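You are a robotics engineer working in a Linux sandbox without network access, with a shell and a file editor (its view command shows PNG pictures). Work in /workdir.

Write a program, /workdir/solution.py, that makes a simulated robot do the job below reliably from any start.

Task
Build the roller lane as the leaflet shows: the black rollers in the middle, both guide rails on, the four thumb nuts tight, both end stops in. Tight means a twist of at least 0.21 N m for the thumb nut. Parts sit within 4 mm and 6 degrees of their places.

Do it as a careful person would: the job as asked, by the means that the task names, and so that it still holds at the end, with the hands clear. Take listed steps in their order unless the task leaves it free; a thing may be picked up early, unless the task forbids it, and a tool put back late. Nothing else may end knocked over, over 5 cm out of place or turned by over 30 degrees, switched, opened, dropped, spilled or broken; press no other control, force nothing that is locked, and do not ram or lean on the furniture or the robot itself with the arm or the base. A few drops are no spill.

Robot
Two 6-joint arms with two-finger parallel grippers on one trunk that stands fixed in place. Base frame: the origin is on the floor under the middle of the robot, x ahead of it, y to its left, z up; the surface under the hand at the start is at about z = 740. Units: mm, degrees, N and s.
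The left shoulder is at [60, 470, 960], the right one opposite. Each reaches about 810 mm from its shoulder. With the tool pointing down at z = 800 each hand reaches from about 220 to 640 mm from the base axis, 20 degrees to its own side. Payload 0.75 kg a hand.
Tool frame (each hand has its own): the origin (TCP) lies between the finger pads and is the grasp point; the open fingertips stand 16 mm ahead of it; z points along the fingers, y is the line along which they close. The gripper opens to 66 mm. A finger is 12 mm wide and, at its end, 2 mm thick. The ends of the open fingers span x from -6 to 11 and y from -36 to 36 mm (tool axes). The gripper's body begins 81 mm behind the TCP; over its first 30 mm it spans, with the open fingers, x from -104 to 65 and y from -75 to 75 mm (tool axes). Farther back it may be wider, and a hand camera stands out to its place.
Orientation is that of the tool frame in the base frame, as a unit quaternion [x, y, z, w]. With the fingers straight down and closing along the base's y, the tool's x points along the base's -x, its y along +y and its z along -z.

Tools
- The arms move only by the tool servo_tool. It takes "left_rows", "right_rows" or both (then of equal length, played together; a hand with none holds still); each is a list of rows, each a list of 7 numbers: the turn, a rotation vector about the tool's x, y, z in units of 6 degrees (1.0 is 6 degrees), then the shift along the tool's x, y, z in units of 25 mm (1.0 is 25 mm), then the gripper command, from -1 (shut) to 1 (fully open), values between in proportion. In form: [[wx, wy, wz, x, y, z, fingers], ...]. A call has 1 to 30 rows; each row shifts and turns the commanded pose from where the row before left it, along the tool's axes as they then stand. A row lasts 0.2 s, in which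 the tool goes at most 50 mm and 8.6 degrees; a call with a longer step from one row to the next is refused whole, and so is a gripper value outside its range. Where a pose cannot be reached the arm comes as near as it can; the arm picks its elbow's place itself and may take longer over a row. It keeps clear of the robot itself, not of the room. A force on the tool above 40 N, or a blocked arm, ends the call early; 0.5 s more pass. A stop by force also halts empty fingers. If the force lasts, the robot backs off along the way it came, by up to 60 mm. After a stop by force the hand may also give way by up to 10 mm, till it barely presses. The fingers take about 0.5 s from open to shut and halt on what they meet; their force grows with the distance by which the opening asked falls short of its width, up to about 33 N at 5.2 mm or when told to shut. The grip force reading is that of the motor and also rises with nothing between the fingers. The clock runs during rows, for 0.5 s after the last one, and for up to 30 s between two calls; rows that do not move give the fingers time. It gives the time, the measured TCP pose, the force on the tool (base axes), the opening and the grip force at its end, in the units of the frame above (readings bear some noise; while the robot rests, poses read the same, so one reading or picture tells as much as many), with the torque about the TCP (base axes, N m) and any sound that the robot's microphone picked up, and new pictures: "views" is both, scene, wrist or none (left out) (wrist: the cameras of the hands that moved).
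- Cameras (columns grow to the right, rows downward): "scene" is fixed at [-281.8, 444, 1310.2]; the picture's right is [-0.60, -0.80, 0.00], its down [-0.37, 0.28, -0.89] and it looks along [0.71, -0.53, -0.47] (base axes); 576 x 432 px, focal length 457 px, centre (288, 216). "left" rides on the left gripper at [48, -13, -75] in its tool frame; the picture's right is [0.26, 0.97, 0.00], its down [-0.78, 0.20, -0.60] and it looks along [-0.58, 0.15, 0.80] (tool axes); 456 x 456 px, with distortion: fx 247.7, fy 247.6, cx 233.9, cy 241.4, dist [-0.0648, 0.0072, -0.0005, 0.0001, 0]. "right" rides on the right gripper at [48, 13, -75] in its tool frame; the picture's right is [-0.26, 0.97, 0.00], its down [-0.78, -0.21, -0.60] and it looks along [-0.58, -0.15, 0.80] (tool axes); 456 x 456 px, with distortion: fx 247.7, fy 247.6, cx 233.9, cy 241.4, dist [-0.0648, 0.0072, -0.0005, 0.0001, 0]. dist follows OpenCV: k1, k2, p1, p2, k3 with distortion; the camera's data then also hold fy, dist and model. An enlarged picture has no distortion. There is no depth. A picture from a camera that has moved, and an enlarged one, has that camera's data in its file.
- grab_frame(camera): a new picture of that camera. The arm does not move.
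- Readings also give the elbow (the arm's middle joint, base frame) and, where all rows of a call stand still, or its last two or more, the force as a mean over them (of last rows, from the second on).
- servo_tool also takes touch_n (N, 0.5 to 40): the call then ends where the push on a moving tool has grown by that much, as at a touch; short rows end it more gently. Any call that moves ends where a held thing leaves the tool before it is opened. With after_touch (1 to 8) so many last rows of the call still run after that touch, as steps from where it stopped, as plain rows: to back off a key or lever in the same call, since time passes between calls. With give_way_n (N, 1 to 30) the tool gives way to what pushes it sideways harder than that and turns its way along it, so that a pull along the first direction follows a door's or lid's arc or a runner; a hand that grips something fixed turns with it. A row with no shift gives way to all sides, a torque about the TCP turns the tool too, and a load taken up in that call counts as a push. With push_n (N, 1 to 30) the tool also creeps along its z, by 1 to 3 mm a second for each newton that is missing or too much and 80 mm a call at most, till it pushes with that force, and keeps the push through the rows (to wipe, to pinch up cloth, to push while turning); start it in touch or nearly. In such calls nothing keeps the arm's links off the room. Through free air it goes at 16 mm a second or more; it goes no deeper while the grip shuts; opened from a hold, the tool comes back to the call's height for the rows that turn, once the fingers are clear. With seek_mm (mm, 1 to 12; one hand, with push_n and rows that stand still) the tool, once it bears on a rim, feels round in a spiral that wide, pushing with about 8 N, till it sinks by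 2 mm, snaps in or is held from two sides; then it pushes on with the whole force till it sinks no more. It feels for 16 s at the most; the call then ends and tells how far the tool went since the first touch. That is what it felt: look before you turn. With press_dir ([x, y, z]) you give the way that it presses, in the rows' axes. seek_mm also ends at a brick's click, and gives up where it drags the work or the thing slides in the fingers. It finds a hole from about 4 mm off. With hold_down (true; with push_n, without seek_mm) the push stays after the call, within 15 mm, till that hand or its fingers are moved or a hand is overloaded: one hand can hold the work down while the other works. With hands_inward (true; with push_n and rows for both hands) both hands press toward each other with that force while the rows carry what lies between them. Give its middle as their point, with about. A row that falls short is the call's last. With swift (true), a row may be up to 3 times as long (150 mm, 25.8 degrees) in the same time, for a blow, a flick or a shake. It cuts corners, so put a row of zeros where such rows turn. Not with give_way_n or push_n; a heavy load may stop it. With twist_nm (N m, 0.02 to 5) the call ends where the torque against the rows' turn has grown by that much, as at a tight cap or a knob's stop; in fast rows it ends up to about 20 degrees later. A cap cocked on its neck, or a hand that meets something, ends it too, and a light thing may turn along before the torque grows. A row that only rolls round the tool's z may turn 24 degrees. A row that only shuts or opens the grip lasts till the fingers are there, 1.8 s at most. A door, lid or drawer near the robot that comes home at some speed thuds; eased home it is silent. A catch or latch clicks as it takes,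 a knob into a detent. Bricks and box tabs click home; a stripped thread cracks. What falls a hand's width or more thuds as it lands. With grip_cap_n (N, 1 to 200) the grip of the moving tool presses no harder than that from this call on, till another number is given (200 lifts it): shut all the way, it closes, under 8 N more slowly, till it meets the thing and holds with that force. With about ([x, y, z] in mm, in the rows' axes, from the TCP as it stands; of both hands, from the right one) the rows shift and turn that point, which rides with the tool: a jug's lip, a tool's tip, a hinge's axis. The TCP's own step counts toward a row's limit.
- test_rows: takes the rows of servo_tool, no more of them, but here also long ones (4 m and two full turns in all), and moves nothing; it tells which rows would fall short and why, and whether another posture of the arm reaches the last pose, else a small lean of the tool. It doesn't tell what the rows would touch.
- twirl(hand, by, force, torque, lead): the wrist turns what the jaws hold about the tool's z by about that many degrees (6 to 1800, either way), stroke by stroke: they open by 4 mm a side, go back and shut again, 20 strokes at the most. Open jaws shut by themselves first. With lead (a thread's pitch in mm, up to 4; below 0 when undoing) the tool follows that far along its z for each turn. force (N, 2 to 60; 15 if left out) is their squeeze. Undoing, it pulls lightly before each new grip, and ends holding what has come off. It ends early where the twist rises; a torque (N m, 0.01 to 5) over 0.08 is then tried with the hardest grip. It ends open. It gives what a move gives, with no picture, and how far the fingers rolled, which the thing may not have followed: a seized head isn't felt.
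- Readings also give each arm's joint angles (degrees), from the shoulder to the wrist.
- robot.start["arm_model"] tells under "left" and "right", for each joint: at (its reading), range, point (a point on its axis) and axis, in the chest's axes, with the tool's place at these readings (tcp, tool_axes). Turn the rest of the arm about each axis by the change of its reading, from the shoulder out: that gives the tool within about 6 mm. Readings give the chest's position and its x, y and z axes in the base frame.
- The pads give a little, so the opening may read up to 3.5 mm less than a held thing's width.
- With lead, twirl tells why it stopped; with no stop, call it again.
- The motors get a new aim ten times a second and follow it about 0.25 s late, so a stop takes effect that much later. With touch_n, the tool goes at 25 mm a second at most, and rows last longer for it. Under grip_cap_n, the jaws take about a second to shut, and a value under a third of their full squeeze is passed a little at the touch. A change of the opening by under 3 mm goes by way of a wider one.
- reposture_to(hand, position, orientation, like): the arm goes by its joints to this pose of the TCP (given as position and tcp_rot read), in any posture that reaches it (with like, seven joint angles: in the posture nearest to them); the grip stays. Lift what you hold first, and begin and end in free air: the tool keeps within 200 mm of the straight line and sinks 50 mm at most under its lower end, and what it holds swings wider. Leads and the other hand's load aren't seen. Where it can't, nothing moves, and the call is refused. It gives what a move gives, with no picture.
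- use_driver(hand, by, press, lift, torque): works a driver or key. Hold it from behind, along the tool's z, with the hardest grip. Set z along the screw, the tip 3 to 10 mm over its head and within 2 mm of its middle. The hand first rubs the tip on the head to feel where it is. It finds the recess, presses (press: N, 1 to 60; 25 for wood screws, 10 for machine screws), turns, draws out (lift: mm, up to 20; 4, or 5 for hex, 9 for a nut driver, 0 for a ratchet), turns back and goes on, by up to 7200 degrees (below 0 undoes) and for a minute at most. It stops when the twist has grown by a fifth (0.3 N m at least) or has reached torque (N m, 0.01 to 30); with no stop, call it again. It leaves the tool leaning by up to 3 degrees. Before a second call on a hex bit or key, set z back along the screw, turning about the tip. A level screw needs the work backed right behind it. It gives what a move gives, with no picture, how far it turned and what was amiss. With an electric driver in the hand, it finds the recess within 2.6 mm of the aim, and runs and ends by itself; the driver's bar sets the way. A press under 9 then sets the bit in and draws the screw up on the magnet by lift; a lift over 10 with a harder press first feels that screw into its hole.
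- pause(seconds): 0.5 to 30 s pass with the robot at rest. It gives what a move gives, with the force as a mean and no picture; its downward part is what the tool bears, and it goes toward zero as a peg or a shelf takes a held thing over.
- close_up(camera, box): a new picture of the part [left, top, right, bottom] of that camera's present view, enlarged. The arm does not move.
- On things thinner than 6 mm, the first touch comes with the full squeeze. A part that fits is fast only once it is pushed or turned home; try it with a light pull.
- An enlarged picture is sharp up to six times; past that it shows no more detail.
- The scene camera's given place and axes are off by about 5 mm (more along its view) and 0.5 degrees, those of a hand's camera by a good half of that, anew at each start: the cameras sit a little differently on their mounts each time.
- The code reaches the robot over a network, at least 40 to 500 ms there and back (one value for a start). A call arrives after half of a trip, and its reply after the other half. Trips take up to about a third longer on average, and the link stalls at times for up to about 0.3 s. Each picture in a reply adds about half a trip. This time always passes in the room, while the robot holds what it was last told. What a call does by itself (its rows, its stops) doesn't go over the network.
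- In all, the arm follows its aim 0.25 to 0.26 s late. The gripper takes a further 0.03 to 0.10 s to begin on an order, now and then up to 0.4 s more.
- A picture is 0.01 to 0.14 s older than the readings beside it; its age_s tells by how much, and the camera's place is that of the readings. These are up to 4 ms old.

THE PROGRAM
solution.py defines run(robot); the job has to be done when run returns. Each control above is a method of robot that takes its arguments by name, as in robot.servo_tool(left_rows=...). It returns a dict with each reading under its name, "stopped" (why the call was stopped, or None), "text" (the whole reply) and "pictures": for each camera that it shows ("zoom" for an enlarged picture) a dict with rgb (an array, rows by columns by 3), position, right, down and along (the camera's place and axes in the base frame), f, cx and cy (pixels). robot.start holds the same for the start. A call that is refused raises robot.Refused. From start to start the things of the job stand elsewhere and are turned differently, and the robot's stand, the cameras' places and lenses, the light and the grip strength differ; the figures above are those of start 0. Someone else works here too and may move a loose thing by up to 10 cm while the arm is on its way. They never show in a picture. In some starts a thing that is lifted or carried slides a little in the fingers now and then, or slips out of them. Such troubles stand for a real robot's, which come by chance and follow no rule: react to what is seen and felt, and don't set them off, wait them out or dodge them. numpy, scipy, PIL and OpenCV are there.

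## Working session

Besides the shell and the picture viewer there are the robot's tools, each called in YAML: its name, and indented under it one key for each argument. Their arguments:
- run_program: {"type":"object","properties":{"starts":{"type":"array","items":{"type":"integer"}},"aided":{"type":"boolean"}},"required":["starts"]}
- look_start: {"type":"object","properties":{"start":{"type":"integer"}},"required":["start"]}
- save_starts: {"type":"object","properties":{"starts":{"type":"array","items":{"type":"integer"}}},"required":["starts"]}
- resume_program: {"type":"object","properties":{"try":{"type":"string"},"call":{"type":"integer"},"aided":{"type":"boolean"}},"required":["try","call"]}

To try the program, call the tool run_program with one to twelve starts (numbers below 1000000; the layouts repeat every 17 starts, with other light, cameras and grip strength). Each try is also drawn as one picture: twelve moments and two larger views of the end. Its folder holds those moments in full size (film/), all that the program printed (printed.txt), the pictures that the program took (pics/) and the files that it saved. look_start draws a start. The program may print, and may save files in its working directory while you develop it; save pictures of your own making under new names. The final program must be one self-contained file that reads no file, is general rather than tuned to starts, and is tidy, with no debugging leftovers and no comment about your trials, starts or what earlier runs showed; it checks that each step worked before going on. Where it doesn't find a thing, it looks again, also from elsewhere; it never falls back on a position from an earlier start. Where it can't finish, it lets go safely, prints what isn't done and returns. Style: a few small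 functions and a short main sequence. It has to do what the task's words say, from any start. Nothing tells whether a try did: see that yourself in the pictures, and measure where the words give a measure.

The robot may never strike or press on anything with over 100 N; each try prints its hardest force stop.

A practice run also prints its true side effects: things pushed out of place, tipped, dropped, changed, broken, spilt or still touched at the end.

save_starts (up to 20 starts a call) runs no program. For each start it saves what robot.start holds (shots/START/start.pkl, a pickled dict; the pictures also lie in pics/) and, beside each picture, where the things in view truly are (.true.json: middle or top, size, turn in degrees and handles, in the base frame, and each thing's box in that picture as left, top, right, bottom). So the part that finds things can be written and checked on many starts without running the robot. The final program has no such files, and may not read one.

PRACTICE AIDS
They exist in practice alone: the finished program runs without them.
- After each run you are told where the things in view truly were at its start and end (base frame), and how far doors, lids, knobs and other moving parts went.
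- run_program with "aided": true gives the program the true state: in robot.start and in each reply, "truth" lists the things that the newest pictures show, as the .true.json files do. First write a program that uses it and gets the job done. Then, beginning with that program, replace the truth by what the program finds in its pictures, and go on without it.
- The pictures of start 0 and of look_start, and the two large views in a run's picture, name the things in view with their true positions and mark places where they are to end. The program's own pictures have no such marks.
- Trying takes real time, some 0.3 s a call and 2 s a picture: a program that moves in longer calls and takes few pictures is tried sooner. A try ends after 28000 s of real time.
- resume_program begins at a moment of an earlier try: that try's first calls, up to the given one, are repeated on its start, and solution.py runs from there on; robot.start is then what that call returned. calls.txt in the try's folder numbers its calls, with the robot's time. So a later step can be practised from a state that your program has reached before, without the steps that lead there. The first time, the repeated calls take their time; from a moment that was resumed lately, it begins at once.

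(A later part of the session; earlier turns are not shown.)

```bash
cd /workdir; cat src/d_arm.py src/e_cell.py
```

```text
# ---------------------------------------------------------------- the arms

OPEN = 66.0
# Degrees by which the command of each joint must lead it to overcome its friction.
FRICTION, SAG = np.array([.1, 1.0, .22, .08, .15, .15]), np.array([0, -.8, .4, -.2, -.35, 0])
PAD = np.array([2.5, 0, 10])


def camera_pose(data):
    u, _, v = np.linalg.svd(np.c_[data["right"], data["down"], data["along"]])
    return pose(data["position"], u @ v)


class Slack:
    """Learns from pictures how far a tool truly lies from where its motors read it."""

    # Joint zeros, sag, gear errors, the place of the frame, that of the fingers, and what drifts as the arm moves.
    SIGMA = np.r_[[1.0, 1.5, 2, 3, 3, 3], [.3] * 4, [.15] * 12, [15, 15, 4, .3, .3, 1.2], [.4, .3, .5, .15, .15, .15],
                  [.05, .05, .06, .12, .12, .12], [.25] * 3]
    DRIFT = slice(34, 43)

    def __init__(self, shoulder):
        self.shoulder, self.at = shoulder, None
        self.mean, self.cov = np.zeros(len(self.SIGMA)), np.diag(self.SIGMA ** 2)

    def features(self, read):
        q = joints(self.shoulder, read)
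        q[1] = min(q[1], 80)
        per_joint, p, back = jacobian(self.shoulder, q), read[:3, 3], read[:3, :3].T
        _, axes, points = links(self.shoulder, q)
        sag = (axes * np.cross(p - 110 * read[:3, 2] - points, -Z)).sum(1)[1:5] / [300, 200, 100, 100]
        base = np.block([[back, back @ np.radians(np.cross(np.eye(3), p - [500, 0, TABLE_Z])).T], [0 * back, back]])
        q = np.radians(q)
        return np.hstack([per_joint, per_joint[:, 1:5] * sag, per_joint * np.sin(q), per_joint * np.cos(q),
                          base, np.eye(6), per_joint, np.eye(6)[:, :3]])

    def moved(self, read):
        """Lets the local part of what was learnt fade with the way gone."""
        if self.at is not None:
            far, turned = gap(self.at, read)
            keep = np.ones(len(self.mean))
            keep[self.DRIFT] = np.exp(-far / 200 - turned / 50)
            self.mean = self.mean * keep
            self.cov = self.cov * np.outer(keep, keep) + np.diag((1 - keep ** 2) * self.SIGMA ** 2)
        self.at = read

    def true(self, read):
        return read @ from_twist(self.features(read) @ self.mean)

    def read(self, true, rounds=3):
        read = true
        for _ in range(rounds):
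            read = true @ inv(from_twist(self.features(read) @ self.mean))
        return read

    def doubt(self, read):
        f = self.features(read)
        return f @ self.cov @ f.T + spread(.15, .05)

    def learn(self, read, seen, seen_cov):
        f, doubt = self.features(read), self.doubt(read)
        gain = self.cov @ f.T @ np.linalg.inv(doubt)
        self.mean = self.mean + gain @ (to_twist(inv(read) @ seen) - f @ self.mean)
        self.cov = self.cov - gain @ (doubt - seen_cov) @ gain.T


class Arm:
    """One arm with its gripper and camera. Poses are true ones unless they are called read or command."""

    def __init__(self, cell, name):
        self.cell, self.name, self.side = cell, name, 1 if name == "left" else -1
        start = cell.robot.start
        self.shoulder = np.add(start["chest position"], start["arm_model"][name]["point"][1])
        self.slack = Slack(self.shoulder)
        self.tool, self.limbs = Body(PALM), Body()
        self.fingers = [Body(solids, parent=self.tool) for solids in FINGERS]
        self.bodies = self.fingers + [self.tool, self.limbs]
        self.note(start)
        self.command, self.width, self.held = self.read, OPEN, None
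        self.target, self.aim, self.way, self.trim = self.q, self.q, np.zeros(6), np.zeros(6)
        self.camera = Body(local=inv(self.read) @ camera_pose(start["pictures"][name]), parent=self.tool,
                           cov=spread(2.5, 2, 3, .35, .35, .35))

    def note(self, reply):
        """Takes in the readings of a reply."""
        get = lambda key: reply[f"{self.name}_{key}"]
        self.read = pose(get("position"), Rotation.from_quat(get("tcp_rot")).as_matrix())
        self.q = np.delete(get("joint angles"), 2) * [-self.side, 1, 1, -self.side, 1, -self.side]
        self.opening, self.force, self.torque = get("opening"), np.array(get("wrist_force")), np.array(get("ft_torque"))
        self.slack.moved(self.read)
        self.tool.local, self.tool.cov = self.slack.true(self.read), self.slack.doubt(self.read)
        for side, finger in zip((-1, 1), self.fingers):
            finger.local = pose([0, side * self.opening / 2, 0])
        self.limbs.solids = limb_solids(self.shoulder, self.q)

    @property
    def pose(self):
        return self.tool.local

    @property
    def other(self):
        return self.cell.right if self.side > 0 else self.cell.left

    def angles(self, goal):
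        return joints(self.shoulder, self.slack.read(goal))

    def rows(self, q, width):
        """The rows toward these joint angles, each joint led by as much as its friction holds it back."""
        ahead = q + self.trim
        turning = np.abs(ahead - self.aim) > [.03, .2, .06, .06, .06, .06]
        self.way = np.where(turning, np.sign(ahead - self.aim), self.way)
        led = (ahead + SAG + self.way * FRICTION).clip(JOINT_LOW, JOINT_HIGH)
        start, command = self.command, links(self.shoulder, led)[0]
        far, turned = gap(start, command)
        n = int(max(far / 45, turned / 8.3)) + 1
        steps = [blend(start, command, k / n) for k in range(n + 1)]
        self.aim, self.target, self.command, self.width = np.where(turning, ahead, self.aim), q, command, width
        twists = [to_twist(inv(a) @ b) for a, b in zip(steps, steps[1:])]
        return [np.r_[v[3:] / 6, v[:3] / 25, np.clip(width / 33 - 1, -1, 1)].tolist() for v in twists]

    def play(self, path, widths=None, **options):
        """Runs through joint angles. Tells why it was stopped, if it was."""
        widths = np.broadcast_to(self.width if widths is None else widths, len(path))
        rows = [row for q, width in zip(path, widths) for row in self.rows(q, float(width))]
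        for k in range(0, len(rows), 30):
            reply = self.cell.call("servo_tool", **{f"{self.name}_rows": rows[k:k + 30]}, **options)
            if reply["stopped"]:
                self.command, self.aim, self.target, self.trim = self.read, self.q, self.q, np.zeros(6)
                return reply["stopped"]
        return None

    def set_fingers(self, width, **options):
        return self.play([self.target] * 2, width, **options)

    @property
    def goal(self):
        """The pose that the arm was last sent to."""
        return self.slack.true(links(self.shoulder, self.target)[0])

    def line(self, goal, step=8.0):
        """Joint angles along a straight line to a pose."""
        start, end = links(self.shoulder, self.target)[0], self.slack.read(goal)
        far, turned = gap(start, end)
        n = int(max(far / step, 3 * turned / step)) + 1
        return [joints(self.shoulder, blend(start, end, (k + 1) / n)) for k in range(n)]

    def strain(self, goal):
        """How near to its limits a pose takes the arm: 0 is easy, infinite is out of reach."""
        if np.linalg.norm(goal[:3, 3] - HAND * goal[:3, 2] - self.shoulder) > 650:
            return np.inf
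        read = self.slack.read(goal, 1)
        q, far = joints(self.shoulder, read), np.linalg.norm(read[:3, 3] - HAND * read[:3, 2] - self.shoulder)
        room = np.array([(600 - far) / 25, (far - 200) / 60, (69.3 - q[1]) / 5, (110 - abs(q[3])) / 60, (q[4] - 12) / 20,
                         (121 - q[4]) / 15, (168 - abs(q[5])) / 30, (125 - abs(q[0])) / 20])
        return np.inf if room.min() < 0 else ((1 - room).clip(0) ** 2).sum()

    def clearance(self, goal, obstacles, width=None, load=None):
        """How far the arm, with the tool at a pose and a load in the fingers, is from touching anything."""
        half = (self.width if width is None else width) / 2
        placed = [(PALM, goal), (limb_solids(self.shoulder, joints(self.shoulder, goal)), np.eye(4))]
        placed += [(solids, goal @ pose([0, s * half, 0])) for s, solids in zip((-1, 1), FINGERS)]
        placed += [(load.solids, goal @ load.local)] if load else []
        distances = Hull(placed).distances(obstacles, goal[:3, :3])
        return min(distances[:len(PALM) + 2].min() - 4, distances.min())

    def miss(self, goal, points):
        """How far some points that ride on the tool are from where the goal puts them."""
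        return apply(goal, points) - apply(self.pose, points)

    def steps(self, points, shifts, tilt=(0, 0, 0), shoulder_cost=5.0):
        """Joint steps that shift points on the tool, with as little tilt and work for the sticky shoulder as may be."""
        j = jacobian(self.shoulder, self.q)
        rates = [self.pose[:3, :3] @ (j[:3] + np.radians(np.cross(j[3:].T, p)).T) for p in points]
        weight = np.tile([1, 1, .6], len(points)) / np.sqrt(len(points))
        a = np.vstack([np.vstack(rates) * weight[:, None], j[3:], np.diag([.7, shoulder_cost, .7, .5, .5, .3])])
        return np.linalg.lstsq(a, np.r_[np.ravel(shifts) * weight, tilt, np.zeros(6)], rcond=None)[0]

    def correct(self, goal, points, gain=.7, play=0.0, **more):
        """Trims the command by a share of what these points miss their places by, beyond some play."""
        miss = self.miss(goal, points)
        miss *= (1 - play / np.linalg.norm(miss, axis=1, keepdims=True).clip(1e-6)).clip(0)
        self.trim = self.trim + gain * self.steps(points, miss, to_twist(inv(self.pose) @ goal)[3:], **more)

    def settle(self, goal, within=1.0, points=(PAD,), tries=8):
        """Corrects the command till these points on the tool rest where the goal puts them."""
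        for _ in range(tries):
            if np.linalg.norm(self.miss(goal, points) * [1, 1, .6], axis=1).max() < within:
                return True
            self.correct(goal, points, shoulder_cost=2.5)
            if self.play([self.angles(goal)]):
                break
        return False


# ---------------------------------------------------------------- the work place

class Cell:
    """The robot, and what it knows of the things on the table."""

    def __init__(self, robot):
        self.robot = robot
        self.frame = Body(frame_solids(), pose([520, 0, TABLE_Z]))
        self.stands = Body(stand_solids(), parent=self.frame)
        self.bounds = Body(bound_solids(), parent=self.frame)
        self.parts, self.built, self.tight = [], {}, set()
        self.arms = self.left, self.right = Arm(self, "left"), Arm(self, "right")
        self.scene_camera = Body(local=camera_pose(robot.start["pictures"]["scene"]), cov=spread(20, 1))

    def call(self, tool, **arguments):
        try:
            reply = getattr(self.robot, tool)(**arguments)
        except self.robot.Refused as refusal:
            raise Trouble(f"{tool} was refused: {refusal}")
        if "left_position" in reply:
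            for arm in self.arms:
                arm.note(reply)
        return reply

    def add(self, kind, where, parent=None):
        self.parts.append(Body(SHAPES[kind], kind=kind))
        self.parts[-1].put(where, parent, spread(3, 3, 2, 2, 2, 2))
        return self.parts[-1]

    def forget(self, part):
        self.parts.remove(part)
        self.built = {seat: p for seat, p in self.built.items() if p is not part}

    def on(self, parent):
        """The parts that ride on the frame or on a tool or, for None, lie loose."""
        return [p for p in self.parts if p.parent is parent]

    def missing(self):
        return [kind for kind, count in COUNTS.items() if sum(p.kind == kind for p in self.parts) < count]

    def bodies(self):
        return [self.frame, self.stands] + self.parts + self.left.bodies + self.right.bodies

    def obstacles(self, arm, skip=(), with_other=True):
        """What an arm must keep clear of."""
        things = [self.frame, self.stands, self.bounds] + self.parts + arm.other.bodies * with_other
        return Hull([(b.solids, b.pose) for b in things if b not in skip and not b.rides_on(arm.tool)])

    def picture(self, arm=None, around=None):
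        """A picture from a hand's camera or the scene camera, enlarged around some points if they are given."""
        name, camera = (arm.name, arm.camera) if arm else ("scene", self.scene_camera)
        if around is not None:
            whole = Picture(self.robot.start["pictures"][name], camera)
            pixels = whole.project(around)[0]
            zoom = np.clip((whole.size / (np.ptp(pixels, axis=0) + 24)).min(), 1, 6)
            half = whole.size / zoom / 2
            middle = np.clip((pixels.min(0) + pixels.max(0)) / 2, half, whole.size - half)
            if zoom > 1.15:
                corners = np.r_[middle - half, middle + half].round().astype(int).tolist()
                return Picture(self.call("close_up", camera=name, box=corners)["pictures"]["zoom"], camera)
        return Picture(self.call("grab_frame", camera=name)["pictures"][name], camera)

    def measure(self, pictures, parts=(), learn=True):
        """Fits these parts, and the hands and cameras that matter, to the pictures. Returns the matched edges."""
        arms = [a for a in self.arms if any(b.rides_on(a.tool) for b in [*(p.camera for p in pictures), *parts])]
        carriers = [a.tool for a in arms] + [self.scene_camera] * any(p.camera is self.scene_camera for p in pictures)
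        believed = [b.local for b in carriers]
        wanted = [self.frame, self.stands, *parts, *self.on(self.frame), *(f for a in arms for f in a.fingers if a.held)]
        edges, covs = fit(pictures, self.bodies(), wanted, [*carriers, *parts])
        if learn and agreement(edges)[0] > .5:
            for arm, cov in zip(arms, covs):
                arm.slack.learn(arm.read, arm.pose, cov)
                arm.tool.cov = arm.slack.doubt(arm.read)
        else:
            for body, local in zip(carriers, believed):
                body.local = local
        return edges
```

```bash
cd /workdir; cat src/c_vision.py src/f_move.py
```

```text
# ---------------------------------------------------------------- seeing

PIXEL_MIDDLE, EDGE_NOISE = .5, 1.0
# Colours relative to the table top.
PAINTS = {"table": (1, 1, 1), "black": (.2, .2, .2), "hand": (.2, .2, .2), "cap": (.42, .42, .44),
          "grey": (.62, .62, .65), "steel": (.75, .75, .75), "mirror": (.7, .7, .7), "blue": (.25, .42, .85),
          "red": (1.05, .3, .28), "yellow": (1.05, .82, .15), "brass": (.4, .3, .1)}
PAINT_NAMES = list(PAINTS)
PAINT_RGB = np.array(list(PAINTS.values()), float)


def paint_ids(*names):
    return [PAINT_NAMES.index(n) for n in names]


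def likeness(rgb):
    """How much white-balanced pixels look like each paint, from 0 to 1."""
    r, g, b = np.moveaxis(rgb, -1, 0)
    most, mean = np.maximum(rgb.max(-1), .12), rgb.mean(-1)
    ramp = lambda value, none, full: np.clip((value - none) / (full - none), 0, 1)
    like = {"blue": ramp((b - r) / most, .15, .35), "red": ramp((r - g) / most, .3, .5),
            "yellow": ramp(np.minimum(g - b, 2 * (g - .55 * r)) / most, .15, .35)}
    plain, dark = 1 - sum(like.values()).clip(0, 1), ramp(most, .7, .5)
    like.update(table=plain * ramp(mean, .3, .5), grey=plain * ramp(mean, 1.05, .9), cap=plain * ramp(mean, .85, .65),
                steel=np.ones_like(plain), mirror=np.ones_like(plain), brass=1 - like["red"], black=dark, hand=dark)
    return np.stack([like[name] for name in PAINT_NAMES])


class Picture:
    """One picture and the camera body that took it."""

    def __init__(self, data, camera):
        self.camera, self.f = camera, data["f"]
        self.scale = np.array([data["f"], data.get("fy", data["f"])])
        self.centre = np.array([data["cx"], data["cy"]]) - PIXEL_MIDDLE
        self.dist = np.array(data.get("dist", np.zeros(5)), float)
        self.size = np.array(data["rgb"].shape[1::-1])
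        self.raw = data["rgb"].astype(np.float32)
        self.rgb = None

    def project(self, points):
        """Pixels and depths of points."""
        p = apply(inv(self.camera.pose), points)
        xy = np.clip(p[..., :2] / np.maximum(p[..., 2:], 1e-3), -1.6, 1.6)
        k1, k2, p1, p2, k3 = self.dist
        r2 = (xy ** 2).sum(-1, keepdims=True)
        xy = xy * (1 + r2 * (k1 + r2 * (k2 + r2 * k3)) + 2 * xy @ [[p2], [p1]]) + r2 * [p2, p1]
        return xy * self.scale + self.centre, p[..., 2]

    def rays(self, pixels):
        xy = (np.asarray(pixels, float).reshape(-1, 1, 2) - self.centre) / self.scale
        xy = cv2.undistortPoints(xy, np.eye(3), self.dist).reshape(-1, 2)
        return unit(np.c_[xy, np.ones(len(xy))]) @ self.camera.pose[:3, :3].T

    def inside(self, pixels, margin=0):
        return ((pixels > margin) & (pixels < self.size - 1 - margin)).all(-1)

    def sample(self, pixels, image=None):
        pixels = np.asarray(pixels, np.float32)
        image = self.rgb if image is None else image
        return cv2.remap(image, pixels[..., 0], pixels[..., 1], cv2.INTER_LINEAR, borderMode=cv2.BORDER_REPLICATE)

    def balance(self, bodies):
        """Scales the colours so that the table top is white."""
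        grid = np.mgrid[4:self.size[0]:12, 4:self.size[1]:12].reshape(2, -1).T
        seen = self.raw[grid[:, 1], grid[:, 0]]
        paint = cast(bodies, self.camera.position, self.rays(grid))[1]
        plain = (np.ptp(seen, axis=1) < .3 * seen.max(1)) & (seen.max(1) > 70)
        table = plain & (paint == 0)
        chosen = seen[table if table.sum() > 30 else plain if plain.sum() > 30 else ...]
        self.rgb = self.raw / np.maximum(np.median(chosen, axis=0), 40)

    def expect(self, bodies):
        """Notes what the known things hide, and which colours they do not account for."""
        bodies = [b for b in bodies if b is not self.camera.parent]
        if self.rgb is None:
            self.balance(bodies)
        grid = np.mgrid[1:self.size[1] + 2:3, 1:self.size[0] + 2:3]
        distance, paint, _ = cast(bodies, self.camera.position, self.rays(grid[::-1].reshape(2, -1).T))
        full = lambda a: a.reshape(grid.shape[1:]).repeat(3, 0).repeat(3, 1)[:self.size[1], :self.size[0]]
        self.distance, paint = full(distance), full(paint)
        self.vote = 2 * likeness(self.rgb) - 1
        for number in np.unique(paint[paint > 0]):
            self.vote[number][cv2.dilate(np.uint8(paint == number), np.ones((5, 5))) > 0] *= 0

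    def support(self, points, paints):
        """For points that should have these paints: 1 if they are seen so, -1 if not, 0 if hidden."""
        pixels, depth = self.project(points)
        column, row = np.moveaxis(pixels.round().clip(0, self.size - 1).astype(int), -1, 0)
        free = self.distance[row, column] > np.linalg.norm(points - self.camera.position, axis=-1) - 6
        return self.vote[paints, row, column] * (free & self.inside(pixels) & (depth > 15))


def cast(bodies, eye, rays):
    """Distance, paint and body number of what each ray meets first."""
    distance = np.full(len(rays), np.inf)
    paint, owner = np.zeros(len(rays), int), np.full(len(rays), -1)
    for number, body in enumerate(bodies):
        t = body.pose
        local_eye, local_rays = apply(inv(t), eye), rays @ t[:3, :3]
        for solid in body.solids:
            to = solid.middle - local_eye
            reach = to @ to - solid.radius ** 2
            near = np.flatnonzero(local_rays @ to > (np.sqrt(reach) if reach > 0 else -np.inf))
            if len(near):
                d = solid.hit(local_eye, local_rays[near])
                nearer = d < distance[near]
                near = near[nearer]
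                distance[near], paint[near], owner[near] = d[nearer], PAINT_NAMES.index(solid.paint), number
    return distance, paint, owner


def vague(inner, outer):
    """Which pairs of paints give an edge whose sign of contrast is not known."""
    shiny, dark = paint_ids("steel", "mirror"), paint_ids("black", "hand", "cap", "blue", "red", "yellow")
    return (np.isin(inner, shiny) & ~np.isin(outer, dark)) | (np.isin(outer, shiny) & ~np.isin(inner, dark))


def usable(inner, outer):
    """Which pairs of paints give an edge that is worth looking for."""
    clear = (np.linalg.norm(PAINT_RGB[inner] - PAINT_RGB[outer], axis=1) > .3) & ~vague(inner, outer)
    return (clear | np.isin(inner, paint_ids("mirror"))) & (outer != PAINT_NAMES.index("hand"))


class Edges:
    """Points along the visible outlines of some bodies in a picture."""

    def __init__(self, picture, bodies, wanted, step=4.0, clear=2.5):
        self.picture, self.bodies = picture, bodies
        eye = picture.camera.position
        ends, owner, paint = [np.zeros((0, 2, 3))], [], []
        for number, body in enumerate(bodies):
            if any(body is w for w in wanted):
                t = body.pose
                local_eye = apply(inv(t), eye)
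                for solid in body.solids:
                    if solid.sharp:
                        ends.append(apply(t, solid.outline(local_eye)))
                        owner += [number] * len(ends[-1])
                        paint += [PAINT_NAMES.index(solid.paint)] * len(ends[-1])
        ends = np.concatenate(ends)
        along = ends[:, 1] - ends[:, 0]
        counts = np.ceil(np.linalg.norm(along, axis=1) * picture.f / 250 / .8 + 1e-6).astype(int).clip(1, 600)
        edge = np.repeat(np.arange(len(ends)), counts)
        share = (np.arange(len(edge)) - np.repeat(np.cumsum(counts) - counts, counts) + .5) / counts[edge]
        points = ends[edge, 0] + along[edge] * share[:, None]
        pixels, depth = picture.project(points)
        side = np.cross(unit(points - eye), along[edge] / counts[edge, None])
        length = np.linalg.norm(side, axis=1) * picture.f / np.maximum(depth, 1)
        length *= (depth > 15) & picture.inside(pixels, 3)
        keep = np.diff(np.floor(np.cumsum(length) / step), prepend=0) > 0
        points, side, depth, edge = points[keep], unit(side[keep]), depth[keep], edge[keep]
        owner, paint = np.array(owner, int)[edge], np.array(paint, int)[edge]
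        offsets = np.array([-clear, -.3, .3, clear])[:, None, None] * side * (depth / picture.f)[:, None]
        distance, met, who = (a.reshape(4, -1) for a in cast(bodies, eye, unit(points + offsets - eye).reshape(-1, 3)))
        own = (met == paint) & (who == owner)
        flip = own[2] & ~own[1]
        side[flip] *= -1
        met[:, flip], own[:, flip], distance[:, flip] = met[::-1, flip], own[::-1, flip], distance[::-1, flip]
        far = np.linalg.norm(points - eye, axis=1)
        keep = own[0] & own[1] & (met[2] == met[3]) & (distance[2] > far - 3) & usable(paint, met[2])
        self.owner, self.inner, self.outer = owner[keep], paint[keep], met[2, keep]
        self.local, self.local_side = points[keep], side[keep]
        for number in np.unique(self.owner):
            mine, back = self.owner == number, inv(bodies[number].pose)
            self.local[mine] = apply(back, self.local[mine])
            self.local_side[mine] = self.local_side[mine] @ back[:3, :3].T
        self.locate()

    def locate(self):
        """Where the points now lie, in space and in the picture."""
        self.points, self.side = self.local.copy(), self.local_side.copy()
        for number in np.unique(self.owner):
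            mine, t = self.owner == number, self.bodies[number].pose
            self.points[mine], self.side[mine] = apply(t, self.local[mine]), self.local_side[mine] @ t[:3, :3].T
        self.pixels = self.picture.project(self.points)[0]
        along = np.cross(self.side, unit(self.points - self.picture.camera.position))
        tangent = unit(self.picture.project(self.points + .1 * along)[0] - self.pixels)
        outward = (self.picture.project(self.points + .1 * self.side)[0] - self.pixels) / .1
        self.normal = tangent[:, ::-1] * [1, -1]
        rate = (outward * self.normal).sum(1)
        self.normal *= np.sign(rate)[:, None]
        self.rate = np.abs(rate)

    def strength(self, offsets):
        """How much the picture looks like each edge at these distances across it."""
        picture, gaps = self.picture, np.arange(offsets[0] - 2.5, offsets[-1] + 2.6, .5)
        line = self.pixels[:, None] + gaps[None, :, None] * self.normal[:, None]
        sideways = (self.normal[:, ::-1] * [1, -1])[:, None]
        rgb = sum(picture.sample(line + k * sideways) for k in (-1, 0, 1)) / 3
        either = vague(self.inner, self.outer)[:, None]
        level = (rgb * unit(np.where(either, 1, PAINT_RGB[self.outer] - PAINT_RGB[self.inner]))[:, None]).sum(2)
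        slope = (level[:, 7:-3] + level[:, 6:-4] - level[:, 4:-6] - level[:, 3:-7]) / 2
        slope = np.where(either, 1.5 * np.abs(slope), slope)
        like, rows = likeness(rgb), np.arange(len(rgb))
        fitting = like[self.inner, rows, :-10] * (.3 + .7 * like[self.outer, rows, 10:])
        return slope, fitting * picture.inside(line[:, 5:-5], 1)

    def match(self, reach):
        """Finds each edge in the picture, up to reach pixels away."""
        self.found, self.quality = self.pixels, np.zeros(len(self.pixels))
        if not len(self.pixels):
            return
        reach = np.broadcast_to(reach, len(self.pixels))
        widest = np.ceil(reach.max()) + 1
        offsets = np.arange(-widest, widest + .1, .5)
        slope, fitting = self.strength(offsets)
        peak = np.zeros_like(slope, bool)
        peak[:, 1:-1] = (slope[:, 1:-1] >= slope[:, :-2]) & (slope[:, 1:-1] > slope[:, 2:])
        score = np.sqrt(slope.clip(0, .5)) * fitting * peak * (1 - .5 * (offsets / reach[:, None]) ** 2).clip(0)
        rows, best = np.arange(len(slope)), score.argmax(1).clip(1, len(offsets) - 2)
        a, b, c = (slope[rows, best + k] for k in (-1, 0, 1))
        exact = offsets[best] + .25 * ((a - c) / np.minimum(a - 2 * b + c, -1e-6)).clip(-1, 1)
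        self.found = self.pixels + exact[:, None] * self.normal
        self.quality = np.clip((b - .04) / .12, 0, 1) * fitting[rows, best] * (score[rows, best] > 0)

    def of(self, body):
        """Which of the points belong to a body; for None, all."""
        return np.array([body is None or b is body for b in self.bodies])[self.owner]

    def error(self):
        return ((self.found - self.pixels) * self.normal).sum(1)

    def jacobian(self, free):
        """Pixels that each point moves outward for a small twist of each free body."""
        columns = []
        for body in free:
            t = body.pose
            sign = np.array([b.rides_on(body) for b in self.bodies], float) - self.picture.camera.rides_on(body)
            side = self.side @ t[:3, :3] * (self.rate * sign[self.owner])[:, None]
            columns += [side, np.radians(np.cross(apply(inv(t), self.points), side))]
        return np.hstack(columns)


def agreement(edges, body=None):
    """The share of a body's edge points that the pictures show where they belong, and how many there are in all."""
    good = np.concatenate([((e.quality > .3) & (np.abs(e.error()) < 1.2))[e.of(body)] for e in edges])
    return good.sum() / max(len(good), 1), len(good)


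def fit(pictures, bodies, wanted, free, rounds=6, widest=14.0, priors=None):
    """Moves the free bodies till the outlines of the wanted ones match the pictures."""
    priors = priors or [b.local.copy() for b in free]
    firmness = np.zeros((6 * len(free),) * 2)
    for k, body in enumerate(free):
        firmness[6 * k:6 * k + 6, 6 * k:6 * k + 6] = np.linalg.inv(body.cov)
    prior_cov = cov = np.linalg.inv(firmness)
    sights = [[b for b in bodies if b is not p.camera.parent] for p in pictures]
    for picture, sight in zip(pictures, sights):
        if picture.rgb is None:
            picture.balance(sight)
    for k in range(rounds):
        limit = widest * (2.5 / widest) ** (k / max(rounds - 2, 1))
        edges = [Edges(p, sight, wanted) for p, sight in zip(pictures, sights)]
        for e in edges:
            j = e.jacobian(free)
            doubt = np.sqrt(((j @ prior_cov) * j).sum(1))
            e.reach = np.clip(2 + 2.5 * doubt, 2.5, max(limit, 2.5))
            e.match(e.reach)
        for inner in range(4):
            normal = firmness.copy()
            pull = firmness @ np.concatenate([to_twist(inv(b.local) @ p) for b, p in zip(free, priors)])
            for e in edges:
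                j, error = e.jacobian(free), e.error()
                scale = np.maximum(e.reach * .5 * .6 ** inner, .6)
                weight = e.quality / (1 + (error / scale) ** 2) ** 2 / np.maximum(scale, EDGE_NOISE) ** 2
                normal += j.T @ (j * weight[:, None])
                pull += j.T @ (error * weight)
            cov = np.linalg.inv(normal)
            for body, twist in zip(free, (cov @ pull).reshape(-1, 6)):
                body.local = body.local @ from_twist(twist)
            for e in edges:
                e.locate()
    return edges, [cov[6 * k:6 * k + 6, 6 * k:6 * k + 6] for k in range(len(free))]


def probes(solids, each=3.0):
    """Points just inside the telling solids of a shape, and their paints."""
    dice, points, paints = np.random.default_rng(0), [], []
    for solid in solids:
        if solid.sharp and solid.paint not in ("steel", "mirror"):
            n = int(each * solid.radius ** .5) + 1
            a, b = solid.corners[dice.integers(len(solid.corners), size=(2, n))] - solid.middle
            inset = (1 - 4 / np.ptp(solid.corners, axis=0)).clip(.3)
            points += list(solid.middle + inset * (a + (b - a) * dice.uniform(-.1, 1.1, (n, 1)).clip(0, 1)))
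            paints += paint_ids(solid.paint) * n
    return np.array(points), np.array(paints)


def in_poses(points, poses):
    return points @ np.swapaxes(poses[:, :3, :3], 1, 2) + poses[:, None, :3, 3]


def by_colour(pictures, points, paints):
    """A judge of a thing's poses by the colours at some points on it; each picture adds from -1 to 1."""
    return lambda poses: sum(p.support(in_poses(points, poses), paints).mean(1) for p in pictures)


def by_outline(edges, body, half=1.2):
    """A judge of a body's poses, near its present one, by how sharply the pictures change across its outline."""
    def judge(poses):
        total = np.zeros(len(poses))
        for e in (e for e in edges if e.of(body).any()):
            mine, grey = e.of(body), e.picture.rgb.mean(2)
            pixels = e.picture.project(in_poses(e.local[mine], poses))[0]
            across = e.normal[mine] * np.maximum(half * e.rate[mine, None], 1.5)
            steps = np.abs(np.diff([e.picture.sample(pixels + k * across, grey) for k in (-3, -1, 1, 3)], axis=0))
            total += (steps[1] - np.minimum(steps[0], steps[2])).clip(0, .12).sum(1)
        return total
    return judge


def hunt(judge, poses, jump):
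    """The pose, among these or some jumps (mm, degrees) from the best of them, that a judge likes best."""
    dice, poses = np.random.default_rng(0), np.array(poses)
    for scale in (1, 1, .7, .5, .3, .2, .1):
        best = poses[np.argsort(-judge(poses), kind="stable")[:8]]
        jumps = dice.normal(size=(400, 6)) * jump * scale
        poses = np.concatenate([best, best[np.arange(400) % len(best)] @ [from_twist(v) for v in jumps]])
    return poses[judge(poses).argmax()]


# ---------------------------------------------------------------- finding a way

def grip(point, lean):
    """Tool pose on a part: the pads at this point of it, closing along its y, the fingers leaning toward its x."""
    rotation = turn(Y, -lean) @ np.diag([-1.0, 1, -1])
    return pose(point - rotation @ PAD, rotation)


def way_out(tool):
    """The steepest direction in which a thing slides out from between the fingers."""
    return unit(Z - tool[:3, 1] * tool[2, 1])


def raised(arm, tool, by):
    """A pose higher up, drawn toward the shoulder as far as the reach demands."""
    inward = unit((arm.shoulder - tool[:3, 3]) * [1, 1, 0])
    poses = (shifted(tool, by * Z + back * inward) for back in (0, 10, 25, 50, -25, -60))
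    return next((p for p in poses if arm.strain(p) < np.inf), None)


def routes(arm, goal):
    """Ways to a pose as corners in the joints: straight, over what is in the way, and drawn back toward the shoulder."""
    here, end = arm.goal, arm.angles(goal)
    for up, down in ((0, 0), (0, 40), (40, 0), (40, 40), (0, 90), (90, 0), (90, 40), (40, 90), (90, 90), (150, 150)):
        lifted = [raised(arm, tool, by) for tool, by in ((here, up), (goal, down)) if by]
        if all(tool is not None for tool in lifted):
            yield [arm.target] + [arm.angles(tool) for tool in lifted] + [end]
    dice = np.random.default_rng(0)
    for _ in range(60):
        vias = [q + dice.normal([0, -18, 12, 0, 10, 0], [12, 14, 14, 10, 15, 15]) for q in (arm.target, end)]
        if all(arm.strain(arm.slack.true(links(arm.shoulder, q)[0])) < np.inf for q in vias):
            yield [arm.target, *vias, end]


def travel(arm, goal, margin=18.0):
    """Takes an arm to a pose through free air."""
    obstacles = arm.cell.obstacles(arm)
    room = lambda tool: arm.clearance(tool, obstacles, load=arm.held)
    ends = [(tool[:3, 3], room(tool)) for tool in (arm.goal, goal)]
    best = (-margin / 2, None)
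    for corners in routes(arm, goal):
        path, worst = [q for a, b in zip(corners, corners[1:]) for q in sweep(arm.shoulder, a, b)], 0.0
        for tool in (arm.slack.true(links(arm.shoulder, q)[0]) for q in path):
            needed = min([margin] + [least - 3 + .15 * np.linalg.norm(tool[:3, 3] - p) for p, least in ends])
            worst = min(worst, room(tool) - needed)
            if worst < best[0]:
                break
        best = max(best, (worst, path), key=lambda b: b[0])
        if worst == 0:
            break
    if best[1] is None:
        raise Trouble(f"no free way for the {arm.name} arm")
    arm.trim = np.zeros(6)
    if arm.play(best[1]):
        raise Trouble(f"the {arm.name} arm was stopped on its way")
    trace("travel", arm.name, len(best[1]), best[0], arm.q - arm.target)  #dbg


def park(arm):
    """Takes an arm to its own side, out of the other one's way."""
    goal = pose(arm.shoulder + [290, -arm.side * 40, 20], turn(Z, -arm.side * 8) @ np.diag([-1.0, 1, -1]))
    if max(gap(arm.goal, goal)) > 15:
        travel(arm, goal)


def look_at(arm, points, near=220.0, slope=40.0):
    """Takes a hand to where its camera has a free view of these points, at best from so near and so steeply."""
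    cell, middle, options = arm.cell, np.mean(points, axis=0), []
    for azimuth in range(0, 360, 20):
        for steep in (22, 35, 50, 65, 80):
            rotation = turn(Z, azimuth) @ turn(Y, steep - 70) @ np.diag([-1.0, 1, -1])
            sight = rotation @ turn(Y, -20) @ Z
            for far in near * np.array([.8, 1, 1.3, 1.7, 2.2]):
                tool = pose(middle - far * sight - rotation @ arm.camera.local[:3, 3], rotation)
                options.append((abs(np.log(far / near)) * 1.5 + abs(steep - slope) / 60, tool))
    options.sort(key=lambda o: o[0])
    obstacles = cell.obstacles(arm)
    sight = [b for b in cell.bodies() if not b.rides_on(arm.tool) and b is not arm.limbs]
    best = (np.inf, None)
    for cost, tool in options:
        if cost > best[0]:
            break
        cost += arm.strain(tool)
        if cost < best[0]:
            eye = (tool @ arm.camera.local)[:3, 3]
            hidden = cast(sight, eye, unit(points - eye))[0] < np.linalg.norm(points - eye, axis=1) - 3
            cost += 4 * hidden.mean()
            if cost < best[0] and arm.clearance(tool, obstacles, load=arm.held) > 35:
                best = (cost, tool)
    if best[1] is None:
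        raise Trouble(f"the {arm.name} camera finds no place to look from")
    travel(arm, best[1])
```

```bash
cd /workdir; cat src/g_find.py src/h_hand.py
```

```text
# ---------------------------------------------------------------- finding things

PROBES = {kind: probes(solids) for kind, solids in SHAPES.items()}
# Places on the table (lane axes) for the left and the right camera to look at, round by round.
LOOKS = [((-110, 190), (-130, -300)), ((-130, 40), (-110, -190)), ((0, 60), (-140, -430)),
         ((-230, 120), (-20, -80)), ((-200, 330), (-250, -230)), ((20, 260), (0, -430))]


def station_probe():
    """Points on the frame, on the stops in their holder and on the table beside the frame."""
    sets = [probes(frame_solids(), 1.5)] + [(apply(t, PROBES["stop"][0]), PROBES["stop"][1]) for t in HOLDER]
    bare = [(x, y, 0) for x in (-45, 0, 45) for y in (-100, -50, 0, 50, 100)]
    bare += [(x, y, 0) for x in (-90, -45, 0, 45, 90) for y in (-222, 222)]
    sets += [(bare, np.zeros(len(bare), int))] * 2
    return tuple(np.concatenate(column) for column in zip(*sets))


def find_frame(cell, pictures, reach, step):
    """Where some pictures show the frame, within reach of where it is believed to be."""
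    for picture in pictures:
        picture.expect(cell.left.bodies + cell.right.bodies)
    steps = np.arange(-reach, reach + 1, step)
    poses = [shifted(cell.frame.pose, [x, y, 0]) for x in steps for y in steps]
    return hunt(by_colour(pictures, *station_probe()), poses, [4, 4, 0, 0, 0, 0])


def align(cell, picture, carrier):
    """Sets a camera, or the hand that carries it, right by the frame in its picture. Tells whether that worked."""
    believed, apparent = carrier.local, find_frame(cell, [picture], 66, 6)
    best = (.55, believed)
    for yaw in (0, -5, 5):
        for x, y in ((0, 0), (0, 20), (0, -20), (15, 0), (-15, 0)):
            if best[0] < .72:
                carrier.local = cell.frame.pose @ inv(apparent @ pose([x, y, 0], turn(Z, yaw))) @ believed
                wanted = [cell.frame, cell.stands, *cell.on(cell.frame)]
                share, count = agreement(fit([picture], cell.bodies(), wanted, [carrier], 8, 24, [believed])[0])
                best = max(best, (share * (count > 100), carrier.local), key=lambda b: b[0])
    carrier.local = best[1]
    trace("align", best[0], gap(believed, best[1]))  #dbg
    return best[1] is not believed


def align_hand(arm, picture):
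    """Finds by the fingers how a hand's camera sits, and by the frame where the hand truly is."""
    cell = arm.cell
    fit([picture], cell.bodies(), arm.fingers, [arm.camera])
    return align(cell, picture, arm.tool) and bool(cell.measure([picture]))


def find_station(cell):
    """Finds the frame with its stands, and sets the cameras and both hands right by it."""
    cameras = {"scene": cell.scene_camera, "left": cell.left.camera, "right": cell.right.camera}
    pictures = [Picture(cell.robot.start["pictures"][name], camera) for name, camera in cameras.items()]
    cell.frame.local = find_frame(cell, pictures, 240, 12)
    for kind, places in (("stop", HOLDER), ("steel", RACK)):
        for place in places:
            cell.add(kind, cell.frame.pose @ place, cell.frame)
    aligned = [align_hand(arm, picture) for arm, picture in zip(cell.arms, pictures[1:])]
    for arm in cell.arms:
        park(arm)
    if align(cell, cell.picture(), cell.scene_camera):
        cell.scene_camera.cov = spread(1, .1)
    for arm, done in zip(cell.arms, aligned):
        for near, slope in ((330, 65), (400, 50), (280, 80), (350, 35)):
            look_at(arm, apply(cell.frame.pose, [[0, arm.side * 110, BAR_TOP]]), near, slope)
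            arm.set_fingers(28)
            done = align_hand(arm, cell.picture(arm))
            arm.width = OPEN
            park(arm)
            if done:
                break
        else:
            raise Trouble(f"the {arm.name} camera does not find the frame")


def sort_rollers(cell):
    """Tells the black rollers in the rack from the steel ones."""
    rollers = [p for p in cell.parts if p.kind == "steel"]
    look_at(cell.left, np.array([p.position for p in rollers]) + ROLLER_RADIUS * Z, 300, 65)
    picture = cell.picture(cell.left)
    picture.expect(cell.left.bodies + cell.right.bodies)
    dark = by_colour([picture], *probes(SHAPES["black"][:1], 12))(np.array([p.pose for p in rollers]))
    trace("dark", dark)  #dbg
    for k in np.argsort(-dark)[:COUNTS["black"]]:
        rollers[k].kind, rollers[k].solids = "black", SHAPES["black"]
    show(cell.measure([picture]), "rack")  #dbg


def shown(edges, part, least=.55):
    share, count = agreement(edges, part)
    return share > least and share * count >= 8


def confirm(cell, pictures, parts):
    """Corrects the places of these parts and forgets those that the pictures deny. Returns the matched edges."""
    for part in parts:
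        part.cov = spread(2.5, 2.5, 1, 1, 1, 1.5)
    edges = cell.measure(pictures, parts)
    for part in parts:
        share, count = agreement(edges, part)
        if count >= 12 and share < .4:
            trace("denied", part.kind, part.position, share, count)  #dbg
            cell.forget(part)
    return edges


def stray_spots(cell, pictures, paint):
    """Places on the table where the pictures show a paint that nothing known accounts for."""
    spots = []
    for picture in pictures:
        rows, columns = np.nonzero(picture.vote[paint] > .6)
        if len(rows):
            eye, rays = picture.camera.position, picture.rays(np.c_[columns, rows])
            far = (TABLE_Z + 14 - eye[2]) / np.minimum(rays[:, 2], -1e-3)
            spots += list((eye + rays * far[:, None])[far < picture.distance[rows, columns] + 5])
    spots = np.unique(np.round(apply(inv(cell.frame.pose), np.reshape(spots, (-1, 3)))[:, :2] / 6), axis=0) * 6
    spots = spots[(np.abs(spots - [-130, 0]) < [290, 640]).all(1)]
    return spots[::len(spots) // 250 + 1]


def discover(cell, pictures, kind):
    """Looks for a missing part, in each way that it can lie. Tells whether it is found."""
    for picture in pictures:
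        picture.expect(cell.bodies() + [cell.bounds])
    points, paints = PROBES[kind]
    spots, found = stray_spots(cell, pictures, paints[0]), []
    floors = TRAY_Z * (np.abs(spots - TRAY) < TRAY_HALF).all(1)
    for rank, rest in enumerate(RESTS[kind] if len(spots) else []):
        turns = np.array([pose(rotation=turn(Z, a)) for a in range(0, 360, 60 if kind == "nut" else 8)])
        poses = np.concatenate([cell.frame.pose @ pose(at) @ turns for at in np.c_[spots, floors]])
        part = cell.add(kind, hunt(by_colour(pictures, apply(rest, points), paints), poses, [4, 4, 0, 0, 0, 4]) @ rest)
        edges = cell.measure(pictures, [part], learn=False)
        trace("   candidate", kind, rank, part.position, agreement(edges, part))  #dbg
        if shown(edges, part):
            found.append((agreement(edges, part)[0] - .1 * (rank > 0), rank, part))
        cell.forget(part)
    cell.parts += [max(found)[2]] if found else []
    return bool(found)


def survey(cell):
    """Looks over the table, from more and more places, till every part is known."""
    arms = [arm for arm in cell.arms if not arm.held]
    for spots in LOOKS:
        for arm in arms:
            look_at(arm, apply(cell.frame.pose, [[*spots[arm.side < 0], 20]]), 320, 65)
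        pictures = [cell.picture(arm) for arm in arms]
        confirm(cell, pictures, cell.on(None))
        for kind in cell.missing():
            while kind in cell.missing() and discover(cell, pictures, kind):
                pass
        show(confirm(cell, pictures, cell.on(None)), "survey")  #dbg
        report(cell)  #dbg
        if not cell.missing():
            return
    raise Trouble(f"no more of these can be found: {', '.join(cell.missing())}")


def close_looks(arm, part, helped=True):
    """Pictures of a part from the hand at it, and enlarged ones from the other hand and the scene camera."""
    points = apply(part.pose, KINDS[part.kind].points)
    around = np.vstack([points + [x, y, z] for x in (-24, 24) for y in (-24, 24) for z in (-28, 38)])
    return [arm.cell.picture(arm), arm.cell.picture(None, around)] + [arm.cell.picture(arm.other, around) for _ in range(helped)]


def locate(cell, pictures, part, doubt):
    """Fits a part to the pictures, hunting for it farther off if need be. Tells whether they show it."""
    believed, part.cov = part.pose, spread(*doubt)
    edges = cell.measure(pictures, [part])
    show(edges, part.kind)  #dbg
    trace("locate", part.kind, to_twist(inv(believed) @ part.pose), [agreement([e], part) for e in edges])  #dbg
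    if shown(edges, part, .7):
        return True
    results = [(agreement(edges, part)[0] * shown(edges, part), part.pose)]
    for picture in pictures:
        picture.expect([b for b in cell.bodies() if b is not part])
    judge = by_outline(edges, part) if part.kind == "steel" else by_colour(pictures, *PROBES[part.kind])
    for scale in (1, 2, 4):
        part.put(hunt(judge, [believed], scale * np.array(doubt)), part.parent, part.cov)
        edges = cell.measure(pictures, [part], learn=False)
        trace("  hunted", to_twist(inv(believed) @ part.pose), [agreement([e], part) for e in edges])  #dbg
        results.append((agreement(edges, part)[0] * shown(edges, part), part.pose))
    share, where = max(results, key=lambda r: r[0])
    part.put(where if share else believed, part.parent, part.cov)
    return share > 0


# ---------------------------------------------------------------- grips and seats

def spun(axis, angles, cost=0.0, about=(0, 0, 0)):
    """Turns of a part about an axis through a point, each with what it costs."""
    return [(cost * abs(a), pose(about) @ pose(rotation=turn(axis, a)) @ pose(np.negative(about))) for a in angles]


def combined(first, second):
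    return [(a + b, s @ t) for a, s in first for b, t in second]


def grips_along(places, height, leans, far, steep):
    grips = [((x / far) ** 2 + (lean / steep) ** 2, grip([x, 0, height], lean)) for x in places for lean in leans]
    return sorted(grips, key=lambda g: g[0])


class Kind:
    """How one kind of part is handled: its grips, the turns that leave it the same, and the points that must fit."""

    def __init__(self, thickness, opening, grips, turns, points, rocking=((0.0, pose()),)):
        self.thickness, self.opening, self.grips, self.turns = thickness, opening, grips, turns
        self.points, self.picks = np.array(points, float), combined(turns, rocking)


FLIPS = spun(Z, (0, 180))
ROLLER = Kind(2 * ROLLER_RADIUS, OPEN, grips_along((0, -15, -30), 0, (-15, 0, 12, 24, 36, 45), 25, 40),
              combined(FLIPS, spun(X, range(-48, 49, 8), 1 / 60)), [(-BAR_X, 0, 0), (BAR_X, 0, 0)])
KINDS = {"steel": ROLLER, "black": ROLLER,
         "rail": Kind(5, 22, grips_along((0, -30, 30, -55, -75, -92), 26, (-25, -12, 0, 15, 30, 40, 48), 70, 60), FLIPS,
                      [(-STUD_Y, 0, 0), (STUD_Y, 0, 0)], spun(X, (0, 7, -7, 14, -14), .12, (0, 0, 26))),
         "stop": Kind(4, 22, grips_along((0, -30, 30, -60), 66, (-15, 0, 15, 30, 45), 70, 60), FLIPS,
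                      [(-80, 0, 25), (80, 0, 25)], spun(X, (0, 3, -3, 6, -6), .3, (0, 0, 66))),
         "nut": Kind(2 * NUT_RADIUS, 40, [((lean / 60) ** 2, grip([0, 0, 12 + lean / 14], lean)) for lean in (0, 15, 25, 35, 42, 48, 54)],
                     spun(Z, range(0, 360, 15)), [(0, 0, 0)])}


class Seat:
    """A place for a part, in lane axes. The part comes to it from hover, meets its rim and is in at depth, all above it."""

    def __init__(self, name, kind, local, rim=0.0, hover=22.0, depth=1.0, turns=None, grips=None):
        self.name, self.kind, self.local, self.rim, self.hover, self.depth = name, kind, local, rim, hover, depth
        self.turns, self.grips = turns or KINDS[kind].turns, grips or KINDS[kind].grips


def rail_turns():
    """A rail also goes over its studs while it is rolled onto one edge of its foot."""
    angles = (0, 5, -5, 9, -9, 12, -12, 15, -15, 18, -18, 21, -21)
    rolled = spun(X, angles, .25, (0, 0, RAIL_FOOT / 2))
    return combined(FLIPS, [(cost, shifted(t, 12 * abs(t[2, 1]) * Z)) for cost, t in rolled])


ROLLER_SEATS = [Seat(f"{kind} roller {k + 1}", kind, pose([0, NOTCHES[k], AXLE_Z]), 10, 42)
                for k, kind in enumerate(("steel", "black", "black", "steel"))]
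RAIL_SEATS = [Seat(f"{row} guide rail", "rail", pose([x, 0, BAR_TOP], ALONG), 21, 40, turns=rail_turns())
              for row, x in (("far", BAR_X), ("near", -BAR_X))]
NUT_SEATS = [Seat(f"{row} {side} thumb nut", "nut", pose([x, y, BAR_TOP + RAIL_FOOT]), 16.5, 32, 9.5)
             for side, y in (("right", -STUD_Y), ("left", STUD_Y)) for row, x in (("far", BAR_X), ("near", -BAR_X))]
STOP_SEATS = [Seat(f"{side} end stop", "stop", pose([0, y, STOP_Z]), 48, 62) for side, y in (("left", SLOT_Y), ("right", -SLOT_Y))]
SEATS = ROLLER_SEATS + RAIL_SEATS + NUT_SEATS + STOP_SEATS


def spare_seats(cell, part):
    """Free places in which a part can be left for a while."""
    kind, frame = part.kind, cell.frame.pose
    if kind in ("nut", "rail"):
        spots = [(x, y) for x in (-165, -210) for y in range(-400, 201, 50)] + [(0, -205), (0, 205)]
        others = Hull([(b.solids, b.pose) for b in [cell.frame, cell.stands] + cell.parts if b is not part])
        places = [pose([x, y, 0], ALONG) for x, y in spots]
        rooms = [Hull([(SHAPES[kind], frame @ place)]).distances(others, frame[:3, :3]).min() for place in places]
        return [Seat("table", kind, place, turns=[(cost + max(45 - room, 0) / 20, t) for cost, t in KINDS[kind].turns])
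                for place, room in zip(places, rooms) if room > 18]
    if kind == "stop":
        seats = [Seat("holder", kind, place, 16, 32) for place in HOLDER]
    else:
        seats = [Seat("notch", kind, seat.local, seat.rim, seat.hover) for seat in ROLLER_SEATS]
        seats += [Seat("rack", kind, place, 6, 35) for place in RACK]
    return [s for s in seats if all(gap(frame @ s.local, p.pose)[0] > 30 for p in cell.parts if not p.parent or p.parent is cell.frame)]


def meeting(cell, giver):
    """Where a hand holds out an end stop by one end, in front of the frame, for the other hand to take."""
    middle = apply(inv(cell.frame.pose), cell.left.shoulder / 2 + cell.right.shoulder / 2)
    local = pose([-175, middle[1], 45], turn(Z, -90 * giver.side))
    return Seat("hand", "stop", local, hover=0, turns=[(0.0, pose())], grips=grips_along((-60,), 66, (30, 45), 70, 60))


# ---------------------------------------------------------------- choosing a move

class Move:
    """An arm takes a part with a grip and sets it in a seat; first and last are the part's turns at both ends."""

    def __init__(self, cost=np.inf, arm=None, part=None, seat=None, hold=None, first=None, last=None):
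        self.cost, self.arm, self.part, self.seat, self.hold, self.first, self.last = cost, arm, part, seat, hold, first, last

    def __lt__(self, other):
        return self.cost < other.cost


def easiest(arm, hold, where, turns, rise, obstacles, width, limit):
    """Among the turns of a part at a place, the one in which the arm holds it best, and its cost."""
    options = []
    for cost, t in turns:
        tool = where @ t @ hold
        if cost < limit:
            cost += arm.strain(tool)
        if cost < limit:
            options.append((cost + arm.strain(shifted(tool, rise * Z)) / 2, len(options), t, tool))
    for cost, _, t, tool in sorted(o for o in options if o[0] < limit):
        room = min(arm.clearance(shifted(tool, up * way_out(tool)), obstacles, width) for up in (0, 15))
        if room > 1.5:
            return cost + max(5 - room, 0) / 4, t
    return np.inf, None


def choose(arm, part, seat, source=None, limit=np.inf):
    """The cheapest way for an arm to bring a part, from where it is or from a source, into a seat."""
    cell, kind, best = arm.cell, KINDS[part.kind], Move(limit)
    held = arm.held is part and source is None
    at_seat = cell.obstacles(arm, [part], with_other=False)
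    at_source = cell.obstacles(arm, [part], with_other=arm.other.held is part and source is None)
    for cost, hold in [(0.0, inv(part.local))] if held else seat.grips:
        more, last = easiest(arm, hold, cell.frame.pose @ seat.local, seat.turns, seat.hover, at_seat,
                             kind.thickness + 10, best.cost - cost)
        cost, first = cost + more, None
        if not held and cost < best.cost:
            more, first = easiest(arm, hold, part.pose if source is None else source, kind.picks, 35, at_source,
                                  kind.opening, best.cost - cost)
            cost += more
        best = min(best, Move(cost, arm, part, seat, hold, first, last))
    return best if best.arm else Move()


def cheapest(cell, parts, seat, limit=np.inf):
    best = Move(limit)
    for part in parts:
        for arm in cell.arms:
            if arm.held in (None, part):
                best = min(best, choose(arm, part, seat, limit=best.cost))
    return best if best.arm else Move()


def plan(cell, seat, detour=2.5):
    """The next move toward filling a seat: into it, or to a place where the part can be taken anew."""
    parts = [p for p in cell.parts if p.kind == seat.kind and p not in cell.built.values()]
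    parts = [p for p in parts if p in (cell.left.held, cell.right.held)] or parts
    best = cheapest(cell, parts, seat)
    if best.cost > detour and parts and seat.kind == "stop":
        for arm in cell.arms:
            if best.arm is None and arm.other.held is None:
                best = min(choose(arm, part, meeting(cell, arm)) for part in parts)
    if best.cost > detour and parts:
        onward = [(min(choose(arm, parts[0], seat, cell.frame.pose @ spare.local, best.cost - detour) for arm in cell.arms), spare)
                  for spare in spare_seats(cell, parts[0])]
        for later, spare in sorted((o for o in onward if o[0].arm), key=lambda o: o[0].cost):
            move = cheapest(cell, parts, spare, best.cost - detour - later.cost)
            move.cost += detour + later.cost
            best = min(best, move)
    if best.arm is None:
        raise Trouble(f"no hand can bring a part to the place of the {seat.name}")
    return best
```

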